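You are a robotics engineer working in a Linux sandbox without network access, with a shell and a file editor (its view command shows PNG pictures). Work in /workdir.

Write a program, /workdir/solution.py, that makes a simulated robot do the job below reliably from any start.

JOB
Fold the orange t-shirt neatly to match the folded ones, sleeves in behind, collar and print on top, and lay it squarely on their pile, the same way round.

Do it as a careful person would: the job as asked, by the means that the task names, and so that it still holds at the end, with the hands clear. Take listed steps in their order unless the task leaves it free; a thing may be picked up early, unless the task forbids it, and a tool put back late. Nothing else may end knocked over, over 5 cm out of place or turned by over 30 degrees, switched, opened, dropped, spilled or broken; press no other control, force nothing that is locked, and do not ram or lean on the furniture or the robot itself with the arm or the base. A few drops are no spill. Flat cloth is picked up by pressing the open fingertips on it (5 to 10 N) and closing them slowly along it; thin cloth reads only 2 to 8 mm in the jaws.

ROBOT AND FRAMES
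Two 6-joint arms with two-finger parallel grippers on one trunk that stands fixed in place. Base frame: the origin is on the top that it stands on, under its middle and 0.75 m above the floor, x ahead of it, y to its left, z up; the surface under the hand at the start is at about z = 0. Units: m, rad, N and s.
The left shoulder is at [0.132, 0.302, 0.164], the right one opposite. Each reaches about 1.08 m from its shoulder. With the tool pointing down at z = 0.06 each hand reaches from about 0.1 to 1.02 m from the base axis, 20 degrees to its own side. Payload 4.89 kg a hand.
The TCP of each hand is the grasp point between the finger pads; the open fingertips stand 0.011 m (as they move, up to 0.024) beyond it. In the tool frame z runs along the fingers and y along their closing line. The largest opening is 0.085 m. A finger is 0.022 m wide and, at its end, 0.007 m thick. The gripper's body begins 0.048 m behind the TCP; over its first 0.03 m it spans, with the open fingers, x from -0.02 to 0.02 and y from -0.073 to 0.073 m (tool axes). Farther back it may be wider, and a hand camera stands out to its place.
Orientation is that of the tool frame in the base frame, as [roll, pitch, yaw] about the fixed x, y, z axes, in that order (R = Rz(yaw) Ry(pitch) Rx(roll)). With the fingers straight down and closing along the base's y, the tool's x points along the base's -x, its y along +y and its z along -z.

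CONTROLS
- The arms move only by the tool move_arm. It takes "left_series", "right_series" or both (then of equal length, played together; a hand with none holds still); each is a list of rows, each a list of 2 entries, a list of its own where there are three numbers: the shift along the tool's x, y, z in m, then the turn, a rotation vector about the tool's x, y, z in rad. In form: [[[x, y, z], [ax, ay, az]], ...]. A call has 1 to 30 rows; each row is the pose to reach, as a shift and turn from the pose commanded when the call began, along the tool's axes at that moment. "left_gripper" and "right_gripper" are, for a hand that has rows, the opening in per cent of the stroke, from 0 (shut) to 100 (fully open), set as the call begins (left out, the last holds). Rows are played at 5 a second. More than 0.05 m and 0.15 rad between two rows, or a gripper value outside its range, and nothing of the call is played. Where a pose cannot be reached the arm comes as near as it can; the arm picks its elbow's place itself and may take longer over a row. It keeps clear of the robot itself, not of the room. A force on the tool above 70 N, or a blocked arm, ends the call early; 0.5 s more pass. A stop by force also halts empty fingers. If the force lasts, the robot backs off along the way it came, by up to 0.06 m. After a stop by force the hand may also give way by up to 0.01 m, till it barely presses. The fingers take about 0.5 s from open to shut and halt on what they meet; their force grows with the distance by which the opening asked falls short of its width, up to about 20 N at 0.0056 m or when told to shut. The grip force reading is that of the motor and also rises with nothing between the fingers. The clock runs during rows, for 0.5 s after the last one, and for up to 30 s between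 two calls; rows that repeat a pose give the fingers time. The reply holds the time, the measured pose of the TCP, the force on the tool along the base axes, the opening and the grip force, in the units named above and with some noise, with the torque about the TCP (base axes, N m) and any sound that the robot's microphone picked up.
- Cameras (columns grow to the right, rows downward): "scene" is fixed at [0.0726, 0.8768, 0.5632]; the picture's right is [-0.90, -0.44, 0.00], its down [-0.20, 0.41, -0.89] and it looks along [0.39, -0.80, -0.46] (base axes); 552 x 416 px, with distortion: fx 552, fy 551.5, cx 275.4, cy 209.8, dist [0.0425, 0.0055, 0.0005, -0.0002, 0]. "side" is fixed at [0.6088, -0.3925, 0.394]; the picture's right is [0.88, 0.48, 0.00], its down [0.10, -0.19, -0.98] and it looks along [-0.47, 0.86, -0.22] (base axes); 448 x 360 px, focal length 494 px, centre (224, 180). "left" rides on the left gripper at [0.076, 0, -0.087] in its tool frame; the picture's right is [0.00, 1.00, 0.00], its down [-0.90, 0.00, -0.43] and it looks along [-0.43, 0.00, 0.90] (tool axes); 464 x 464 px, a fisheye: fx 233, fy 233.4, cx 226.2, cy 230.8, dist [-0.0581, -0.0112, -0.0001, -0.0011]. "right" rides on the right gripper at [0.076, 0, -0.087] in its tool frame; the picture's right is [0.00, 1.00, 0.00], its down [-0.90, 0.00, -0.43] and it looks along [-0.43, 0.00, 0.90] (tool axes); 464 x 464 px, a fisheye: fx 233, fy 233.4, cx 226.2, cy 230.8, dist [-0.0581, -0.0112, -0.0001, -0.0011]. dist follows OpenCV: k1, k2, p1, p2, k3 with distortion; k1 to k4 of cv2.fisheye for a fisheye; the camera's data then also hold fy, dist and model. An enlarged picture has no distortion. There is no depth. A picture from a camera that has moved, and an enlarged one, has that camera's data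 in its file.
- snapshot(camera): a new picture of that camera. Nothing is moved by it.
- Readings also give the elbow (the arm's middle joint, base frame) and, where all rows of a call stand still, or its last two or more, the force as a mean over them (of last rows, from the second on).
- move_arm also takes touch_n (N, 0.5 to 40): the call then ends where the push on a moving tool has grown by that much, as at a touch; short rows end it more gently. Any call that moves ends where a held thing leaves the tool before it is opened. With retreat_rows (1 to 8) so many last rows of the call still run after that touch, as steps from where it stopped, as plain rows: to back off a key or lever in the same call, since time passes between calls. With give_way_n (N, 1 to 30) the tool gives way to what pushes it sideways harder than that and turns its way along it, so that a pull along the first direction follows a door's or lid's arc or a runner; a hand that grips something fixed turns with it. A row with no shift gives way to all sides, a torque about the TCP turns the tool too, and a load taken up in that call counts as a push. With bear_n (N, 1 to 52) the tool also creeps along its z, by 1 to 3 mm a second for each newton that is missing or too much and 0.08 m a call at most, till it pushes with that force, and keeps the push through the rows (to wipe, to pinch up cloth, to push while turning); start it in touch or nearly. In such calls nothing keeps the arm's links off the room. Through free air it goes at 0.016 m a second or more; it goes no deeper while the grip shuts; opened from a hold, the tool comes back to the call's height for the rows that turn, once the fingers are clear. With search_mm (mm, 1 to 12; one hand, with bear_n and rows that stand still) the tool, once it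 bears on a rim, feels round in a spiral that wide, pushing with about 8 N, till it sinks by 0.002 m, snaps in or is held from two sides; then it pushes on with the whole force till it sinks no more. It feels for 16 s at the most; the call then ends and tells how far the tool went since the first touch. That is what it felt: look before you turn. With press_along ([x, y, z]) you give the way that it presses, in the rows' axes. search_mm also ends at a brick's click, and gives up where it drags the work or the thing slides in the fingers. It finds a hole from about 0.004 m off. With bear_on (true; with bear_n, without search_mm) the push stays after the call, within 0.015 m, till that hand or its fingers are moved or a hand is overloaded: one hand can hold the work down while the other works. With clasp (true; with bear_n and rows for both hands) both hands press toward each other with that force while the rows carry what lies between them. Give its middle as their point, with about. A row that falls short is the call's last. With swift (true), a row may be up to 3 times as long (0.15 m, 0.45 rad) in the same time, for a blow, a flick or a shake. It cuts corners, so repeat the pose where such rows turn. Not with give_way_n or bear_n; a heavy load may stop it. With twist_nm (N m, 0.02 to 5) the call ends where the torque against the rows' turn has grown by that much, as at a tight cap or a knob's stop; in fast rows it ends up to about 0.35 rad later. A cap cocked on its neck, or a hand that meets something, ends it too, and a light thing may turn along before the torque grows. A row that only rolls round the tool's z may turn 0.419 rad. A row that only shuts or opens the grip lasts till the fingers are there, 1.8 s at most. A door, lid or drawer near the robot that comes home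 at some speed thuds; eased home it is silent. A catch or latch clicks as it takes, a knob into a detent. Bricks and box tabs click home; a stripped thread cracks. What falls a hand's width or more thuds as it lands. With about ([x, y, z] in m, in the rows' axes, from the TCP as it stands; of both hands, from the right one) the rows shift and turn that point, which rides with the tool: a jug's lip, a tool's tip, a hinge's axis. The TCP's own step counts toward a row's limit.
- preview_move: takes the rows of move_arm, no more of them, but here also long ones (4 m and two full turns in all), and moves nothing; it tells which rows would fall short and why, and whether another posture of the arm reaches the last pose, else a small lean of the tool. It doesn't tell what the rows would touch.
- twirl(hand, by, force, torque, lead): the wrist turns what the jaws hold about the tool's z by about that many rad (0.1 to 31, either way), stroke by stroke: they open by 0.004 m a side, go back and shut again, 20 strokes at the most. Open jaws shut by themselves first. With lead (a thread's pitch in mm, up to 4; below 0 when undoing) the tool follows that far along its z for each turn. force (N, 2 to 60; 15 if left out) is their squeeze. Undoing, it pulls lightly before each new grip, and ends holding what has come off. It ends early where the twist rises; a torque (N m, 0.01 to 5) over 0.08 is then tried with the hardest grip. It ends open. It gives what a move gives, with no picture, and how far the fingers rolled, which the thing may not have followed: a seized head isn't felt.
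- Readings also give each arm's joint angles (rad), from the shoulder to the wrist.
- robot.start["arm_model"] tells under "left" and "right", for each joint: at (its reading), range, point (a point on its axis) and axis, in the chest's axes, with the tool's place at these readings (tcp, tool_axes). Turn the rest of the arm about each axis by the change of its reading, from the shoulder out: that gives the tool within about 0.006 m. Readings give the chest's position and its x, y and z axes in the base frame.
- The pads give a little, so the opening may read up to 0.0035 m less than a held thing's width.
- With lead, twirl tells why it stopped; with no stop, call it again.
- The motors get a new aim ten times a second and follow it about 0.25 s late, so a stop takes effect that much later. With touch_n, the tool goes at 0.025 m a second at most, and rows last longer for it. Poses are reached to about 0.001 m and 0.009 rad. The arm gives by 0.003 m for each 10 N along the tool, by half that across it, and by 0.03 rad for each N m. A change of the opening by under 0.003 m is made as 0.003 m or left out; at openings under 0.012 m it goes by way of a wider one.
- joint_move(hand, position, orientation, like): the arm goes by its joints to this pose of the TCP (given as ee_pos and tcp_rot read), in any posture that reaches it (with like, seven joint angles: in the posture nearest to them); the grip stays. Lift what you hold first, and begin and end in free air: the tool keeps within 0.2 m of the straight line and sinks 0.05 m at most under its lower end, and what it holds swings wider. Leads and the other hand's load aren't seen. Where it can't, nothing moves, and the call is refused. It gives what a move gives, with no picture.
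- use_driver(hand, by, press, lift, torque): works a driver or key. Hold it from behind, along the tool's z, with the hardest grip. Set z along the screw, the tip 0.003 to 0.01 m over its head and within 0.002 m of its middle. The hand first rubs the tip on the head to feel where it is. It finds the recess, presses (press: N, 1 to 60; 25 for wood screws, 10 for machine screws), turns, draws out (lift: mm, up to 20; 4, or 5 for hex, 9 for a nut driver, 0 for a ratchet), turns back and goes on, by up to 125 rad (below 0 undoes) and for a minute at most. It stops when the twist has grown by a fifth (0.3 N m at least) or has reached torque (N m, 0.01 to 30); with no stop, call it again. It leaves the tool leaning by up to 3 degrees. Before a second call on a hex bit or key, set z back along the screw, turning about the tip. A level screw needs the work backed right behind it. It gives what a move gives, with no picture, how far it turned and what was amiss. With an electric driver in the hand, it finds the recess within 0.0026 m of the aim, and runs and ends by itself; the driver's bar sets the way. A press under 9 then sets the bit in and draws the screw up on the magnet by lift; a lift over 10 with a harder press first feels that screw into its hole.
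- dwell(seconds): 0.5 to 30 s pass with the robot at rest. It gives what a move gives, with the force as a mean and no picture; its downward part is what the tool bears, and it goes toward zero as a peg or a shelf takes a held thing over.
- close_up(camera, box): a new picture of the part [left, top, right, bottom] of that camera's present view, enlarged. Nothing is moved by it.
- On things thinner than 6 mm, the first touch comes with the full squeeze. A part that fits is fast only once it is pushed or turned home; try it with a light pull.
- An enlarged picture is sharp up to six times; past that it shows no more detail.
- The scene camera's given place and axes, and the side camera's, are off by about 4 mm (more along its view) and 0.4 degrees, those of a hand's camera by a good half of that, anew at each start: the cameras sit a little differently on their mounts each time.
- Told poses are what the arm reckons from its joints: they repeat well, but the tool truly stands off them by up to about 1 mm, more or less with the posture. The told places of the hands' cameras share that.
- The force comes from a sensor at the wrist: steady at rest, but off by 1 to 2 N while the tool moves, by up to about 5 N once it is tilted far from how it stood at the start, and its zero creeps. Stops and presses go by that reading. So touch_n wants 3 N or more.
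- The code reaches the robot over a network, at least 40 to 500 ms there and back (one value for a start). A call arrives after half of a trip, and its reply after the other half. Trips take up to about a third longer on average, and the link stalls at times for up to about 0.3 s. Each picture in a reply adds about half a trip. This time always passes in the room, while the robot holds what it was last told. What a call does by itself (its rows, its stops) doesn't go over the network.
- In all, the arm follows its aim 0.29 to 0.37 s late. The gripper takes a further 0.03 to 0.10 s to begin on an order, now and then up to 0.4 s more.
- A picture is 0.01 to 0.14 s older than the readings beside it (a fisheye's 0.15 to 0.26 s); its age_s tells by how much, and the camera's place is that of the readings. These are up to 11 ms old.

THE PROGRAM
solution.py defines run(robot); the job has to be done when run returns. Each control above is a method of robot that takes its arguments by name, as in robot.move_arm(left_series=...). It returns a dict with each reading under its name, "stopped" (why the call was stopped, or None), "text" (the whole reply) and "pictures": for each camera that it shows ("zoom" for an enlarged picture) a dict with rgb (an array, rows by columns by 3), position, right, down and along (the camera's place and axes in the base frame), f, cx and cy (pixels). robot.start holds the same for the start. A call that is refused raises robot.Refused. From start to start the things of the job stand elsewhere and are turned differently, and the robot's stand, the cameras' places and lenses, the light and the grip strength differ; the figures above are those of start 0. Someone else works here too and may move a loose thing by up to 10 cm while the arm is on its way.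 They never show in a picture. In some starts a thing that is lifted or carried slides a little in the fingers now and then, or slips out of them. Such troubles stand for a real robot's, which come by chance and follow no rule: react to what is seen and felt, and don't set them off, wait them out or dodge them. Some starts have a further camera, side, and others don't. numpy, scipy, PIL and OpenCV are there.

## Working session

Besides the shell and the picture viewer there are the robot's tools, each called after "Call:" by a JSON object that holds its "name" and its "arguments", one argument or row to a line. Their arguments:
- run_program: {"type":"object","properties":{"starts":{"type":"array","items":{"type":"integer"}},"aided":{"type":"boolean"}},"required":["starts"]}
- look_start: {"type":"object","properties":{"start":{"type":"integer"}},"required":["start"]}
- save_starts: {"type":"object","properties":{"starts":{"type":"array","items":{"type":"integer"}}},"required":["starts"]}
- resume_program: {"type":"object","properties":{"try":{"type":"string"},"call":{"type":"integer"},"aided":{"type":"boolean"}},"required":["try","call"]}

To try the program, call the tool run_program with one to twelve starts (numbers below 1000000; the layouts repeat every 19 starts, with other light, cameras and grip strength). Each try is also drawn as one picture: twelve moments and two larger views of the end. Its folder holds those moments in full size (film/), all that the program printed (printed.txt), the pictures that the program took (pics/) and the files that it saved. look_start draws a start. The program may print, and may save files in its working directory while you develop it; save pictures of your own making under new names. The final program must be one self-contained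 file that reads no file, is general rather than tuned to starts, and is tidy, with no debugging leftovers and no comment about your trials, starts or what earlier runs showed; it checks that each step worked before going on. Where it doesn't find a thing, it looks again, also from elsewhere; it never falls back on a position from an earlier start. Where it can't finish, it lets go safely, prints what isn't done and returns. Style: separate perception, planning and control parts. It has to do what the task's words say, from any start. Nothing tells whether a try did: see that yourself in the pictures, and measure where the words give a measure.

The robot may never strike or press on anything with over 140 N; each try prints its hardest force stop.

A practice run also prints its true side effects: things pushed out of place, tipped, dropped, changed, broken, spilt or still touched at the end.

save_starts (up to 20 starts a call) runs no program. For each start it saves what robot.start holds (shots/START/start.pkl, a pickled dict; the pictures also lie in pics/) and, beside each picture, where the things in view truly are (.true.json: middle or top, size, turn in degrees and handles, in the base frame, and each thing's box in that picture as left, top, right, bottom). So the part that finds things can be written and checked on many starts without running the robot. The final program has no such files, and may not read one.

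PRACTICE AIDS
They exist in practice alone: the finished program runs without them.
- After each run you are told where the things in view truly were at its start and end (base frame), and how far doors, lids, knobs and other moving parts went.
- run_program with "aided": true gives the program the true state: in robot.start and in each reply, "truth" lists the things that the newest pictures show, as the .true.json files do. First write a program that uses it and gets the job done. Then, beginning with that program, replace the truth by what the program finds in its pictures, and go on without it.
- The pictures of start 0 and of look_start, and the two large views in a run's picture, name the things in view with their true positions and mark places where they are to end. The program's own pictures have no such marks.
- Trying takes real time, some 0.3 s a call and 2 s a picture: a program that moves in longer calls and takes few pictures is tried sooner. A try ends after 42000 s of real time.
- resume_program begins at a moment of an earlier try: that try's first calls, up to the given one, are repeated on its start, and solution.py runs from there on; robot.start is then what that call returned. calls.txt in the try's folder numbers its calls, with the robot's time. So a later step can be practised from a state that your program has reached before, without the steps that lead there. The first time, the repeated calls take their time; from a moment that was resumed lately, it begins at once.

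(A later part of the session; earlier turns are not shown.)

```bash
cd /workdir; ls; wc -l src/*; cat src/0_head.py src/1_perception.py
```

```text
build.sh
dev
pics
runs
shots
solution.py
src
start0
tools
viz
  195 src/0_head.py
  306 src/1_perception.py
  407 src/2_planning.py
  327 src/3_control.py
 1235 total
"""Fold the orange t-shirt like the folded ones and lay it on their pile.

The shirt is drawn out of its heap, spread face down in a free lane of the table, folded in from both sides
and then in half, and drawn by its fold onto the pile. Every step starts from a new picture.

A hand's pose is (x, y, z, yaw, lean x, lean y). At yaw 0 the fingers close along y and the camera rides on
the -x side. The lean is how far the wrist is tipped away from above the fingertips, in rad.
"""

import contextlib
import itertools
from dataclasses import dataclass

import cv2
import numpy as np
from scipy import ndimage, optimize
from scipy.spatial.transform import Rotation


class Trouble(Exception):
    """A step did not work out; the message says what is amiss."""


class Missed(Trouble):
    """The cloth was not there to be taken where it had been seen, and nothing was done with it."""


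# ======================================================================================================
# Geometry of the robot and the shirt
# ======================================================================================================

UP = np.array([0.0, 0.0, 1.0])
FINGERS_DOWN = np.diag([-1.0, 1.0, -1.0])
QUARTER = np.pi / 2

HANDS = ("left", "right")
OTHER = {"left": "right", "right": "left"}
SIDE = {"left": 1.0, "right": -1.0}
SHOULDER = {hand: np.array([0.06, 0.42 * SIDE[hand], 0.164]) for hand in HANDS}
UPPER_ARM, FOREARM, WRIST_OFFSET, WRIST_LINK, TOOL_LENGTH = 0.425, 0.392, 0.134, 0.1, 0.242
STROKE = 0.085
CAMERA_PLACE = np.array([0.076, 0.0, -0.087])
CAMERA_AXIS = np.array([-0.43, 0.0, 0.903])

# The balls that stand for each link, from the arm's foot to its wrist: their number and their radius, and
# the berth that the robot keeps between them and its other parts.
LINK_BALLS = (3, 4, 9, 4, 9, 4, 3, 4)
LINK_RADII = np.repeat((0.072, 0.06, 0.052, 0.06, 0.042, 0.042, 0.042, 0.042), LINK_BALLS)
LINK_BERTHS = np.repeat((0.02, 0.024, 0.02, 0.008, 0.02, 0.03, 0.006, 0.003), (3, 4, 13, 6, 1, 2, 4, 7))
# Balls for the gripper and its camera: x, y, z in the tool frame, how y follows the opening, and radius.
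GRIPPER = np.array(
    [[0.0, side * y, z, side * follow, radius] for side in (-1, 1) for y, z, follow, radius in
     ((0.004, 0.006, 0.5, 0.014), (0.006, -0.014, 0.5, 0.016), (0.016, -0.04, 0.43, 0.019),
      (0.036, -0.066, 0.17, 0.022), (0.015, -0.08, 0.0, 0.03))]
    + [[0.04, 0.0, -0.11, 0.0, 0.022], [0.078, 0.0, -0.097, 0.0, 0.026]])
BALL_RADII = np.append(LINK_RADII, GRIPPER[:, 4])
BERTH_RADII = np.append(LINK_RADII + LINK_BERTHS, GRIPPER[:, 4])
NEAR_BALLS, ARM_BALLS, WRIST_BALLS = slice(0, 16), slice(7, None), slice(29, None)

# The post between the arms, its foot and its bracket, as capsules: two ends and a radius.
POST = (((-0.007, 0.0, 0.1), (-0.217, 0.0, 1.0), 0.018),
        ((0.0, 0.0, 0.0), (0.0, 0.0, 0.025), 0.052),
        ((0.052, 0.0, 0.095), (-0.03, 0.0, 0.095), 0.028),
        ((-0.06, 0.0, 0.1), (-0.068, 0.0, 0.1), 0.034))

# The window stands this far beyond the table's edge, and its handle within these heights.
WINDOW_SETBACK, HANDLE_SETBACK, HANDLE_HEIGHTS = 0.125, 0.072, (0.29, 0.46)

# Half of the flat shirt's outline without the sleeves: along from the hem, and across from the middle.
HEM_HALF, BODY_LENGTH, ARMPIT = 0.155, 0.435, 0.255
BODY_SIDE = ((0.0, HEM_HALF), (ARMPIT, 0.16))
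SHOULDER_LINE = ((0.435, 0.055), (0.403, 0.125))
SLEEVE_MIDDLE, SLEEVE_END = 0.315, 0.215
FOLD_LINE, SHOULDER_PINCH = 0.092, 0.075
PACKET_SIZE = (0.215, 0.18)
# Heights at which the outlines show.
FLAT_LEVEL, PACKET_LEVEL, HEAP_LEVEL, PILE_LEVEL, STACKED_LEVEL = 0.004, 0.012, 0.04, 0.032, 0.05


def unit(angle):
    return np.stack([np.cos(angle), np.sin(angle)], axis=-1)


def heading(vector):
    return np.arctan2(vector[..., 1], vector[..., 0])


def length(vector):
    return np.linalg.norm(vector, axis=-1)


def wrap(angle):
    return (angle + np.pi) % (2 * np.pi) - np.pi


def turned(points, angle):
    points = np.asarray(points, float)
    return points[..., :1] * unit(angle) + points[..., 1:] * unit(angle + QUARTER)


def shortfall(value, wanted):
    return np.maximum(wanted - value, 0.0)


@dataclass
class Frame:
    """A place and a direction on the table; its coordinates run along that direction and to its left."""

    origin: np.ndarray
    angle: float

    def to_base(self, local):
        return self.origin + turned(local, self.angle)

    def to_local(self, points):
        return turned(points - self.origin, -self.angle)

    def pose(self, along, across, z, yaw=0.0, lean=(0.0, 0.0)):
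        return np.array([*self.to_base((along, across)), z, self.angle + yaw, *turned(lean, self.angle)])


@dataclass
class Packet:
    """A folded shirt: its frame lies in its middle and points to its collar."""

    frame: Frame
    size: np.ndarray

    def corners(self, grow=0.0):
        return self.frame.to_base(np.array([(1, 1), (-1, 1), (-1, -1), (1, -1)]) * (self.size / 2 + grow))


def tool_axes(poses):
    """Rotation matrices of the tool for poses of any leading shape."""
    flat = poses.reshape(-1, 6)
    zero = np.zeros(len(flat))
    lean = Rotation.from_rotvec(np.stack([-flat[:, 5], flat[:, 4], zero], axis=-1))
    yaw = Rotation.from_rotvec(np.stack([zero, zero, flat[:, 3]], axis=-1))
    return ((lean * yaw).as_matrix() @ FINGERS_DOWN).reshape(poses.shape[:-1] + (3, 3))


def fingertip_reach(opening, lean):
    """How far the lowest edge of the fingertips lies under the TCP."""
    beyond = np.sqrt(0.057 ** 2 - (opening / 2 - 0.005) ** 2) - 0.033
    return beyond * np.cos(lean) + 0.011 * np.sin(lean)


def arm_balls(hand, poses, opening=0.045):
    """Centres of the balls that stand for an arm at these poses, and how far it is from its joints' limits."""
    side, shoulder = SIDE[hand], SHOULDER[hand]
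    tcp, axes = poses[..., :3], tool_axes(poses)
    fingers = axes[..., 2]
    wrist = tcp - TOOL_LENGTH * fingers
    span = length((wrist - shoulder)[..., :2])
    swing = heading(wrist - shoulder) + side * np.arcsin(WRIST_OFFSET / np.maximum(span, WRIST_OFFSET))
    out = np.stack([np.cos(swing), np.sin(swing), 0 * swing], axis=-1)
    inward = side * np.cross(out, UP)

    def raised(angle):
        return np.cos(angle)[..., None] * out + np.sin(angle)[..., None] * UP

    knuckle = wrist - WRIST_LINK * raised(np.arctan2((fingers * out).sum(-1), -fingers[..., 2]))
    ahead, above = ((knuckle - shoulder) * out).sum(-1), knuckle[..., 2] - shoulder[2]
    reach = np.hypot(ahead, above)
    bend = np.clip((UPPER_ARM ** 2 + reach ** 2 - FOREARM ** 2) / (2 * UPPER_ARM * reach), -1, 1)
    elbow = shoulder + UPPER_ARM * raised(np.arctan2(above, ahead) + np.arccos(bend))
    forearm_end, shoulder = knuckle - WRIST_OFFSET * inward, shoulder + 0 * out
    ends = ((shoulder - 0.13 * UP, shoulder + 0.01 * UP), (shoulder, shoulder + 0.15 * inward),
            (shoulder + 0.138 * inward, elbow + 0.138 * inward), (elbow + 0.15 * inward, elbow),
            (elbow + 0.007 * inward, forearm_end + 0.007 * inward), (forearm_end - 0.01 * inward, knuckle),
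            (1.15 * knuckle - 0.15 * wrist, wrist), (wrist - 0.015 * fingers, tcp - 0.11 * fingers))
    links = [np.linspace(first, last, count, axis=-2) for (first, last), count in zip(ends, LINK_BALLS)]
    gripper = GRIPPER[:, :3] + opening * np.outer(GRIPPER[:, 3], (0, 1, 0))
    gripper = tcp[..., None, :] + gripper @ np.swapaxes(axes, -1, -2)
    roll = np.abs(swing - poses[..., 3])
    slack = np.min([0.83 - reach, reach - 0.11, span - 0.13, 0.15 * (3.05 - roll)], axis=0)
    return np.concatenate(links + [gripper], axis=-2), slack


def post_gap(points):
    gaps = []
    for first, last, radius in POST:
        axis, offset = np.subtract(last, first), points - first
        along = np.clip(offset @ axis / (axis @ axis), 0, 1)
        gaps.append(length(offset - along[..., None] * axis) - radius)
    return np.min(gaps, axis=0)


def ball_gap(centres, radii, other_centres, other_radii):
    """The least gap between two sets of balls."""
    a, b = centres.astype(np.float32), other_centres.astype(np.float32)
    squares = (a * a).sum(-1)[..., None] + (b * b).sum(-1)[..., None, :] - 2 * a @ np.swapaxes(b, -1, -2)
    return (np.sqrt(np.maximum(squares, 0)) - (radii[:, None] + other_radii).astype(np.float32)).min(axis=(-1, -2))


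# ======================================================================================================
# Perception
# ======================================================================================================

CELL, MAP_CORNER, MAP_CELLS = 0.002, np.array([-0.55, -0.6]), 700
MAP = MAP_CORNER + CELL * np.dstack(np.meshgrid(np.arange(MAP_CELLS), np.arange(MAP_CELLS)))
FIELD_OF_VIEW = 1.03
POST_BALLS = np.concatenate([np.linspace((*first, radius), (*last, radius), count)
                             for (first, last, radius), count in zip(POST, (50, 1, 5, 1))])


def sample(image, points):
    """The values of a map at these places."""
    cells = (points - MAP_CORNER) / CELL
    return ndimage.map_coordinates(image, [cells[..., 1], cells[..., 0]], order=1, mode="nearest")


def morph(mask, operation, radius):
    kernel = cv2.getStructuringElement(cv2.MORPH_ELLIPSE, (2 * round(radius / CELL) + 1,) * 2)
    return cv2.morphologyEx(mask.astype(np.uint8), operation, kernel).astype(bool)


def distance_from(mask):
    """A map of the distance from a region, negative inside it."""
    outside, inside = (cv2.distanceTransform(part.astype(np.uint8), cv2.DIST_L2, 5) for part in (~mask, mask))
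    return CELL * np.where(mask, 0.5 - inside, outside - 0.5)


def box_distance(local, size):
    excess = np.abs(local) - size / 2
    return length(np.maximum(excess, 0)) + np.minimum(excess.max(-1), 0)


def hidden(camera, points, balls, radii):
    """Which points lie behind a ball as the camera sees them."""
    rays, offsets = points - camera[..., None, :], balls - camera[..., None, :]
    along = (rays / length(rays)[..., None]) @ np.swapaxes(offsets, -1, -2)
    tangent = (offsets ** 2).sum(-1) - radii ** 2
    return (along > np.sqrt(np.where(tangent > 0, tangent, np.inf))[..., None, :]).any(-1)


class View:
    """A hand camera's picture, redrawn from straight above as a map of a level plane."""

    def __init__(self, picture, arms, height):
        camera = np.asarray(picture["position"])
        self.backdrop = camera[:2] + (MAP - camera[:2]) * camera[2] / (camera[2] - height)
        points = np.dstack([MAP, np.full(MAP.shape[:2], height)])
        axes = np.array([picture["right"], picture["down"], picture["along"]])
        x, y, z = np.moveaxis((points - camera) @ axes.T, -1, 0)
        radius = np.hypot(x, y) + 1e-9
        angle = np.arctan2(radius, z)
        scale = angle * np.polyval([*picture["dist"][::-1], 1.0], angle ** 2) / radius
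        column, row = picture["cx"] + picture["f"] * scale * x, picture["cy"] + picture["fy"] * scale * y
        rgb = cv2.GaussianBlur(picture["rgb"].astype(np.float32), (0, 0), 0.7)
        self.rgb = cv2.remap(rgb, column.astype(np.float32), row.astype(np.float32), cv2.INTER_LINEAR)
        self.redness = (self.rgb[..., 0] - self.rgb[..., 1]) / (self.rgb[..., 0] + self.rgb[..., 1] + 10)

        balls = np.concatenate([*arms, POST_BALLS[:, :3]])
        radii = 1.08 * np.concatenate([BALL_RADII, BALL_RADII, POST_BALLS[:, 3]])
        covered = hidden(camera, points[2::4, 2::4].reshape(-1, 3), balls, radii).reshape(MAP_CELLS // 4, -1)
        in_picture = (np.minimum(column, row) > 0) & (column < rgb.shape[1] - 1) & (row < rgb.shape[0] - 1)
        self.seen = (angle < FIELD_OF_VIEW) & in_picture & ~covered.repeat(4, 0).repeat(4, 1)


class Table:
    """The table's edges, each as (outward direction, distance from the origin, whether a sill adjoins it)."""

    def __init__(self, edges):
        self.edges = edges

    def inside(self, points, sill=0.0):
        depths = [edge + sill * has_sill - points @ outward for outward, edge, has_sill in self.edges]
        return np.min(depths + [np.ones(points.shape[:-1])], axis=0)

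    def window_gap(self, points):
        low, high = HANDLE_HEIGHTS
        off_handle = np.maximum(low - points[..., 2], points[..., 2] - high)
        setback = np.interp(off_handle, (0.0, 0.06), (HANDLE_SETBACK, WINDOW_SETBACK))
        gaps = [edge + setback - points[..., :2] @ outward for outward, edge, has_sill in self.edges if has_sill]
        return np.min(gaps + [np.ones(points.shape[:-1])], axis=0)


def table_direction(views):
    """The direction of the longest straight line on which the table's grey gives way to the floor's brown."""
    places, normals = [], []
    for view in views:
        floor = cv2.GaussianBlur(np.clip(view.redness, 0.05, 0.18), (0, 0), 2.5)
        slope = np.dstack(np.gradient(floor)[::-1])
        edge = (length(slope) > 0.012) & morph(view.seen, cv2.MORPH_ERODE, 0.012)
        places.append(MAP[edge])
        normals.append(heading(slope[edge]))
    places, normals = np.concatenate(places), np.concatenate(normals)

    def support(angle):
        offsets = places[np.abs(wrap(normals - angle)) < 0.2] @ unit(angle)
        return (np.histogram(offsets, np.arange(0.0, 1.0, 0.004))[0].astype(float) ** 2).sum()

    return max(np.radians(np.arange(0, 360, 0.5)), key=support)


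def find_edge(views, angle):
    """The nearest long, straight edge of the table in this direction, or None. The floor is redder than the
    table; the sill is brighter and less green, which tells its edge from that of a patch of sunlight."""
    distances, across = np.arange(0.06, 0.95, CELL), np.arange(-0.8, 0.8, 0.005)
    points = turned(np.dstack(np.meshgrid(distances, across)), angle)
    on_map = (np.abs(points - MAP.mean((0, 1))) < CELL * MAP_CELLS / 2).all(-1)
    floor, sill = False, False
    for view in views:
        red, green, blue = np.log(cv2.GaussianBlur(view.rgb, (0, 0), 1.5) + 6).transpose(2, 0, 1)
        values = np.array([sample(image, points) for image in (view.redness, green, green - (red + blue) / 2)])
        seen = on_map & (sample(view.seen.astype(np.float32), points) > 0.99)
        usable = np.roll(seen, -4, -1) & np.roll(seen & (values[0] < 0.09), 4, -1)
        steps = usable * (np.roll(values, -4, -1) - np.roll(values, 4, -1))
        redder, brighter, greener = ndimage.uniform_filter1d(steps, 16, axis=1)
        floor = floor | (usable & (redder > 0.07) & (brighter < 0))
        sill = sill | (usable & (brighter > 0.15) & (greener < -0.008))
    floor, sill = (ndimage.grey_opening(ndimage.grey_closing(votes, (9, 1)), (40, 1), mode="constant").sum(0)
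                   for votes in (floor, sill))
    support = np.maximum(floor, sill)
    if support.max() < 64:
        return None
    first = np.argmax(support >= 64)
    near = slice(max(first - 4, 0), first + 12)
    weight = np.maximum(support[near] - 0.5 * support[near].max(), 0)
    return unit(angle), np.average(distances[near], weights=weight), bool(sill[near].max() > floor[near].max())


def find_table(views):
    direction = table_direction(views)
    edges = [find_edge(views, direction + quarter * QUARTER) for quarter in range(4)]
    return Table([edge for edge in edges if edge is not None])


class Cloth:
    """One connected piece of orange cloth in a view, with the white print that shows on it."""

    def __init__(self, contour, orange, view):
        self.mask = cv2.fillPoly(np.zeros(orange.shape, np.uint8), [contour], 1).astype(bool)
        self.seen = view.seen
        self.outline = MAP_CORNER + CELL * contour[:, 0]
        self.centre = MAP[self.mask].mean(0)
        self.area = self.mask.sum() * CELL ** 2
        self.span = 2 * CELL * cv2.minEnclosingCircle(contour)[1]
        self.unseen = 1 - view.seen[morph(self.mask, cv2.MORPH_DILATE, 0.006) & ~self.mask].mean()
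        self.white = MAP[morph(self.mask, cv2.MORPH_ERODE, 0.006) & ~orange & view.seen]
        self.shows_print = len(self.white) * CELL ** 2 > 0.0015

    def farthest(self, angle):
        return self.outline[np.argmax(self.outline @ unit(angle))]

    def surroundings(self, margin):
        return np.array([self.farthest(angle) + margin * unit(angle) for angle in np.arange(16) * np.pi / 8])


def redder_than_table(view, table):
    grey = view.redness[view.seen & (table.inside(view.backdrop) > 0) & (view.redness < 0.12)]
    return view.redness - (np.median(grey) if len(grey) else 0.0)


def orange_in(view, table):
    """Where the view shows orange on the table or its sill. Sunlight bleaches the cloth, so bright places
    need less redness."""
    on_top, on_top_or_sill = (view.seen & (table.inside(view.backdrop, sill) > 0.004) for sill in (0.0, 0.1))
    needed = np.interp(view.rgb[..., 0], (228, 252), (0.19, 0.07))
    needed = np.where(on_top, needed, np.maximum(needed, 0.14))
    return on_top_or_sill & (redder_than_table(view, table) > needed)


def solid(orange, view):
    """The orange with the glare on it, without its print's gaps and without thin things."""
    red = view.rgb[..., 0]
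    glare = ndimage.label((red > max(235, 0.96 * red.max())) & ~orange)[0]
    mask = orange | ((glare > 0) & ~np.isin(glare, glare[distance_from(orange) > 0.06]))
    return morph(morph(mask, cv2.MORPH_CLOSE, 0.008), cv2.MORPH_OPEN, 0.004)


def find_cloths(view, table, without=None):
    orange = orange_in(view, table)
    mask = solid(orange, view)
    if without is not None:
        mask &= box_distance(without.frame.to_local(MAP), without.size) > 0.01
    contours = cv2.findContours(mask.astype(np.uint8), cv2.RETR_EXTERNAL, cv2.CHAIN_APPROX_NONE)[0]
    return [Cloth(contour, orange, view) for contour in contours if cv2.contourArea(contour) * CELL ** 2 > 0.012]


def find_clutter(views, table, cloths):
    """A map of the red and green things on the table other than the cloths."""
    clutter = np.zeros(MAP.shape[:2], bool)
    for view in views:
        red_or_green = np.abs(redder_than_table(view, table)) > 0.1
        clutter |= red_or_green & morph(view.seen, cv2.MORPH_ERODE, 0.02) & (table.inside(MAP) > 0.03)
    for cloth in cloths:
        clutter &= distance_from(cloth.mask) > 0.04
    return clutter


def has_moved(cloth, view, table, place):
    """Whether the cloth's edge around a place is no longer where it was."""
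    around = view.seen & cloth.seen & (length(MAP - place) < 0.07)
    changed = around & (solid(orange_in(view, table), view) != cloth.mask)
    return morph(changed, cv2.MORPH_OPEN, 0.012).any()


def fit_packet(cloth, expected=None):
    """The rectangle that a folded shirt makes, or None. Where no heading is expected, its collar is taken to
    be on the short side away from its print."""
    _, size, degrees = cv2.minAreaRect((1000 * cloth.outline).astype(np.float32))
    angles = np.radians(degrees) + QUARTER * np.arange(4)
    if not cloth.shows_print:
        return None
    if expected is None:
        angles, expected = angles[int(size[1] > size[0])::2], heading(cloth.centre - cloth.white.mean(0))
    guess = [*cloth.centre, angles[np.argmax(np.cos(angles - expected))], *PACKET_SIZE]
    fit = optimize.least_squares(lambda box: box_distance(Frame(box[:2], box[2]).to_local(cloth.outline), box[3:]),
                                 guess, loss="soft_l1", f_scale=0.002)
    if np.median(np.abs(fit.fun)) > 0.004 or np.abs(fit.x[3:] - PACKET_SIZE).max() > 0.04:
        return None
    return Packet(Frame(fit.x[:2], wrap(fit.x[2])), fit.x[3:])


def find_cuff(heap):
    """The middle of a heap, and the direction in which a cuff sticks out of its bulk."""
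    bulk = morph(heap.mask, cv2.MORPH_OPEN, 0.056)
    if not bulk.any():
        return heap.centre, 0.0
    middle, beyond = MAP[bulk].mean(0), np.maximum(distance_from(bulk)[heap.mask], 0)
    directions = heading(MAP[heap.mask] - middle)
    angles = np.radians(np.arange(0, 360, 2))
    weights = [beyond @ np.exp(-(wrap(directions - angle) / 0.35) ** 2) for angle in angles]
    return middle, angles[np.argmax(weights)]


def shirt_outline(folded):
    """Points on the outline of the shirt without its sleeves, with the given sides (+1, -1) folded in."""
    points = []
    for side in (1, -1):
        lines = [((0.0, 0.0), (0.0, HEM_HALF)), BODY_SIDE, SHOULDER_LINE]
        if side in folded:
            lines = [((0.0, 0.0), (0.0, FOLD_LINE)), ((0.0, FOLD_LINE), (0.4, FOLD_LINE)), (SHOULDER_LINE[0], (0.42, 0.08))]
        points += [np.linspace(a, b, round(length(np.subtract(b, a)) / 0.012)) * (1, side) for a, b in lines]
    return np.concatenate(points)


def fit_shirt(cloth, guess=None, folded=()):
    """The frame of the spread shirt, from its hem toward its collar, and how far the outline is off at worst."""
    distance, outline = distance_from(cloth.mask), shirt_outline(folded)
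    angles = np.radians(np.arange(0, 360, 20)) if guess is None else [guess.angle]
    starts = [[*(cloth.centre - 0.225 * unit(angle)), angle] for angle in angles]
    starts += [] if guess is None else [[*guess.origin, guess.angle]]
    fits = [optimize.least_squares(lambda pose: sample(distance, Frame(pose[:2], pose[2]).to_base(outline)), start,
                                   loss="soft_l1", f_scale=0.004, x_scale=(1, 1, 5), diff_step=1e-4) for start in starts]
    best = min(fits, key=lambda fit: fit.cost)
    return Frame(best.x[:2], wrap(best.x[2])), np.percentile(np.abs(best.fun), 96)


def find_hem(cloth):
    """The two ends of a straight edge that is as long as the hem and square to its sides, or None.
    Seen from that edge into the cloth, the left end comes first."""
    if cloth.area < 0.068:
        return None
    run = np.concatenate([[0], np.cumsum(length(np.diff(cloth.outline, axis=0)))])
    outline = np.stack([np.interp(np.arange(0, run[-1], 0.004), run, axis) for axis in cloth.outline.T], axis=-1)
    if cv2.contourArea(outline.astype(np.float32), oriented=True) < 0:
        outline = outline[::-1]
    turn = wrap(heading(np.roll(outline, -12, 0) - outline) - heading(outline - np.roll(outline, 12, 0)))
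    corners = np.flatnonzero((turn == ndimage.maximum_filter1d(turn, 25, mode="wrap")) & (turn > 0.85))
    best, least = None, 0.075
    for first, last in zip(corners, np.roll(corners, -1)):
        chord = outline[last] - outline[first]
        frame = Frame(outline[first] + chord / 2, heading(chord) + QUARTER)
        local, count = frame.to_local(np.roll(outline, -first, 0)), (last - first) % len(outline)
        sides = local.take([-15, -30, count + 15, count + 30], axis=0, mode="wrap")
        square = np.array([(0.06, 1), (0.12, 1), (0.06, -1), (0.12, -1)]) * (1, length(chord) / 2)
        misfit = 0.6 * abs(length(chord) - 2 * HEM_HALF) + np.abs(local[:count + 1, 0]).max() + length(sides - square).mean()
        if misfit < least:
            best, least = outline[[first, last]], misfit
    return best


def side_edges(cloth, frame, side):
    """The hem's corner and the sleeve's end on one side of the spread shirt, in its frame."""
    outline = frame.to_local(cloth.outline)
    corner = outline[np.argmax(outline @ (-1, side))] + (0.012, 0.0)
    sleeve = outline[np.abs(outline[:, 0] - SLEEVE_MIDDLE) < 0.025]
    return [corner, sleeve[np.argmax(side * sleeve[:, 1])]]


def overhangs(cloth, frame, side):
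    """Where cloth sticks out beyond the fold line of one side: at most one place on each half, in its frame."""
    outline = frame.to_local(cloth.outline)
    beyond = outline[(side * outline[:, 1] > FOLD_LINE + 0.018) & (outline[:, 0] < 0.38)]
    if not len(beyond):
        return []
    farthest = beyond[np.argmax(side * beyond[:, 1])]
    others = beyond[np.abs(beyond[:, 0] - farthest[0]) > 0.2]
    return [farthest] + ([others[np.argmax(side * others[:, 1])]] if len(others) else [])


def shoulder_edges(cloth, frame):
    """The upper edge of the narrow-folded shirt on both sides of its collar, in its frame."""
    outline = frame.to_local(cloth.outline)
    return [(outline[np.abs(outline[:, 1] - across) < 0.004, 0].max(initial=0.38), across)
            for across in (SHOULDER_PINCH, -SHOULDER_PINCH)]
```

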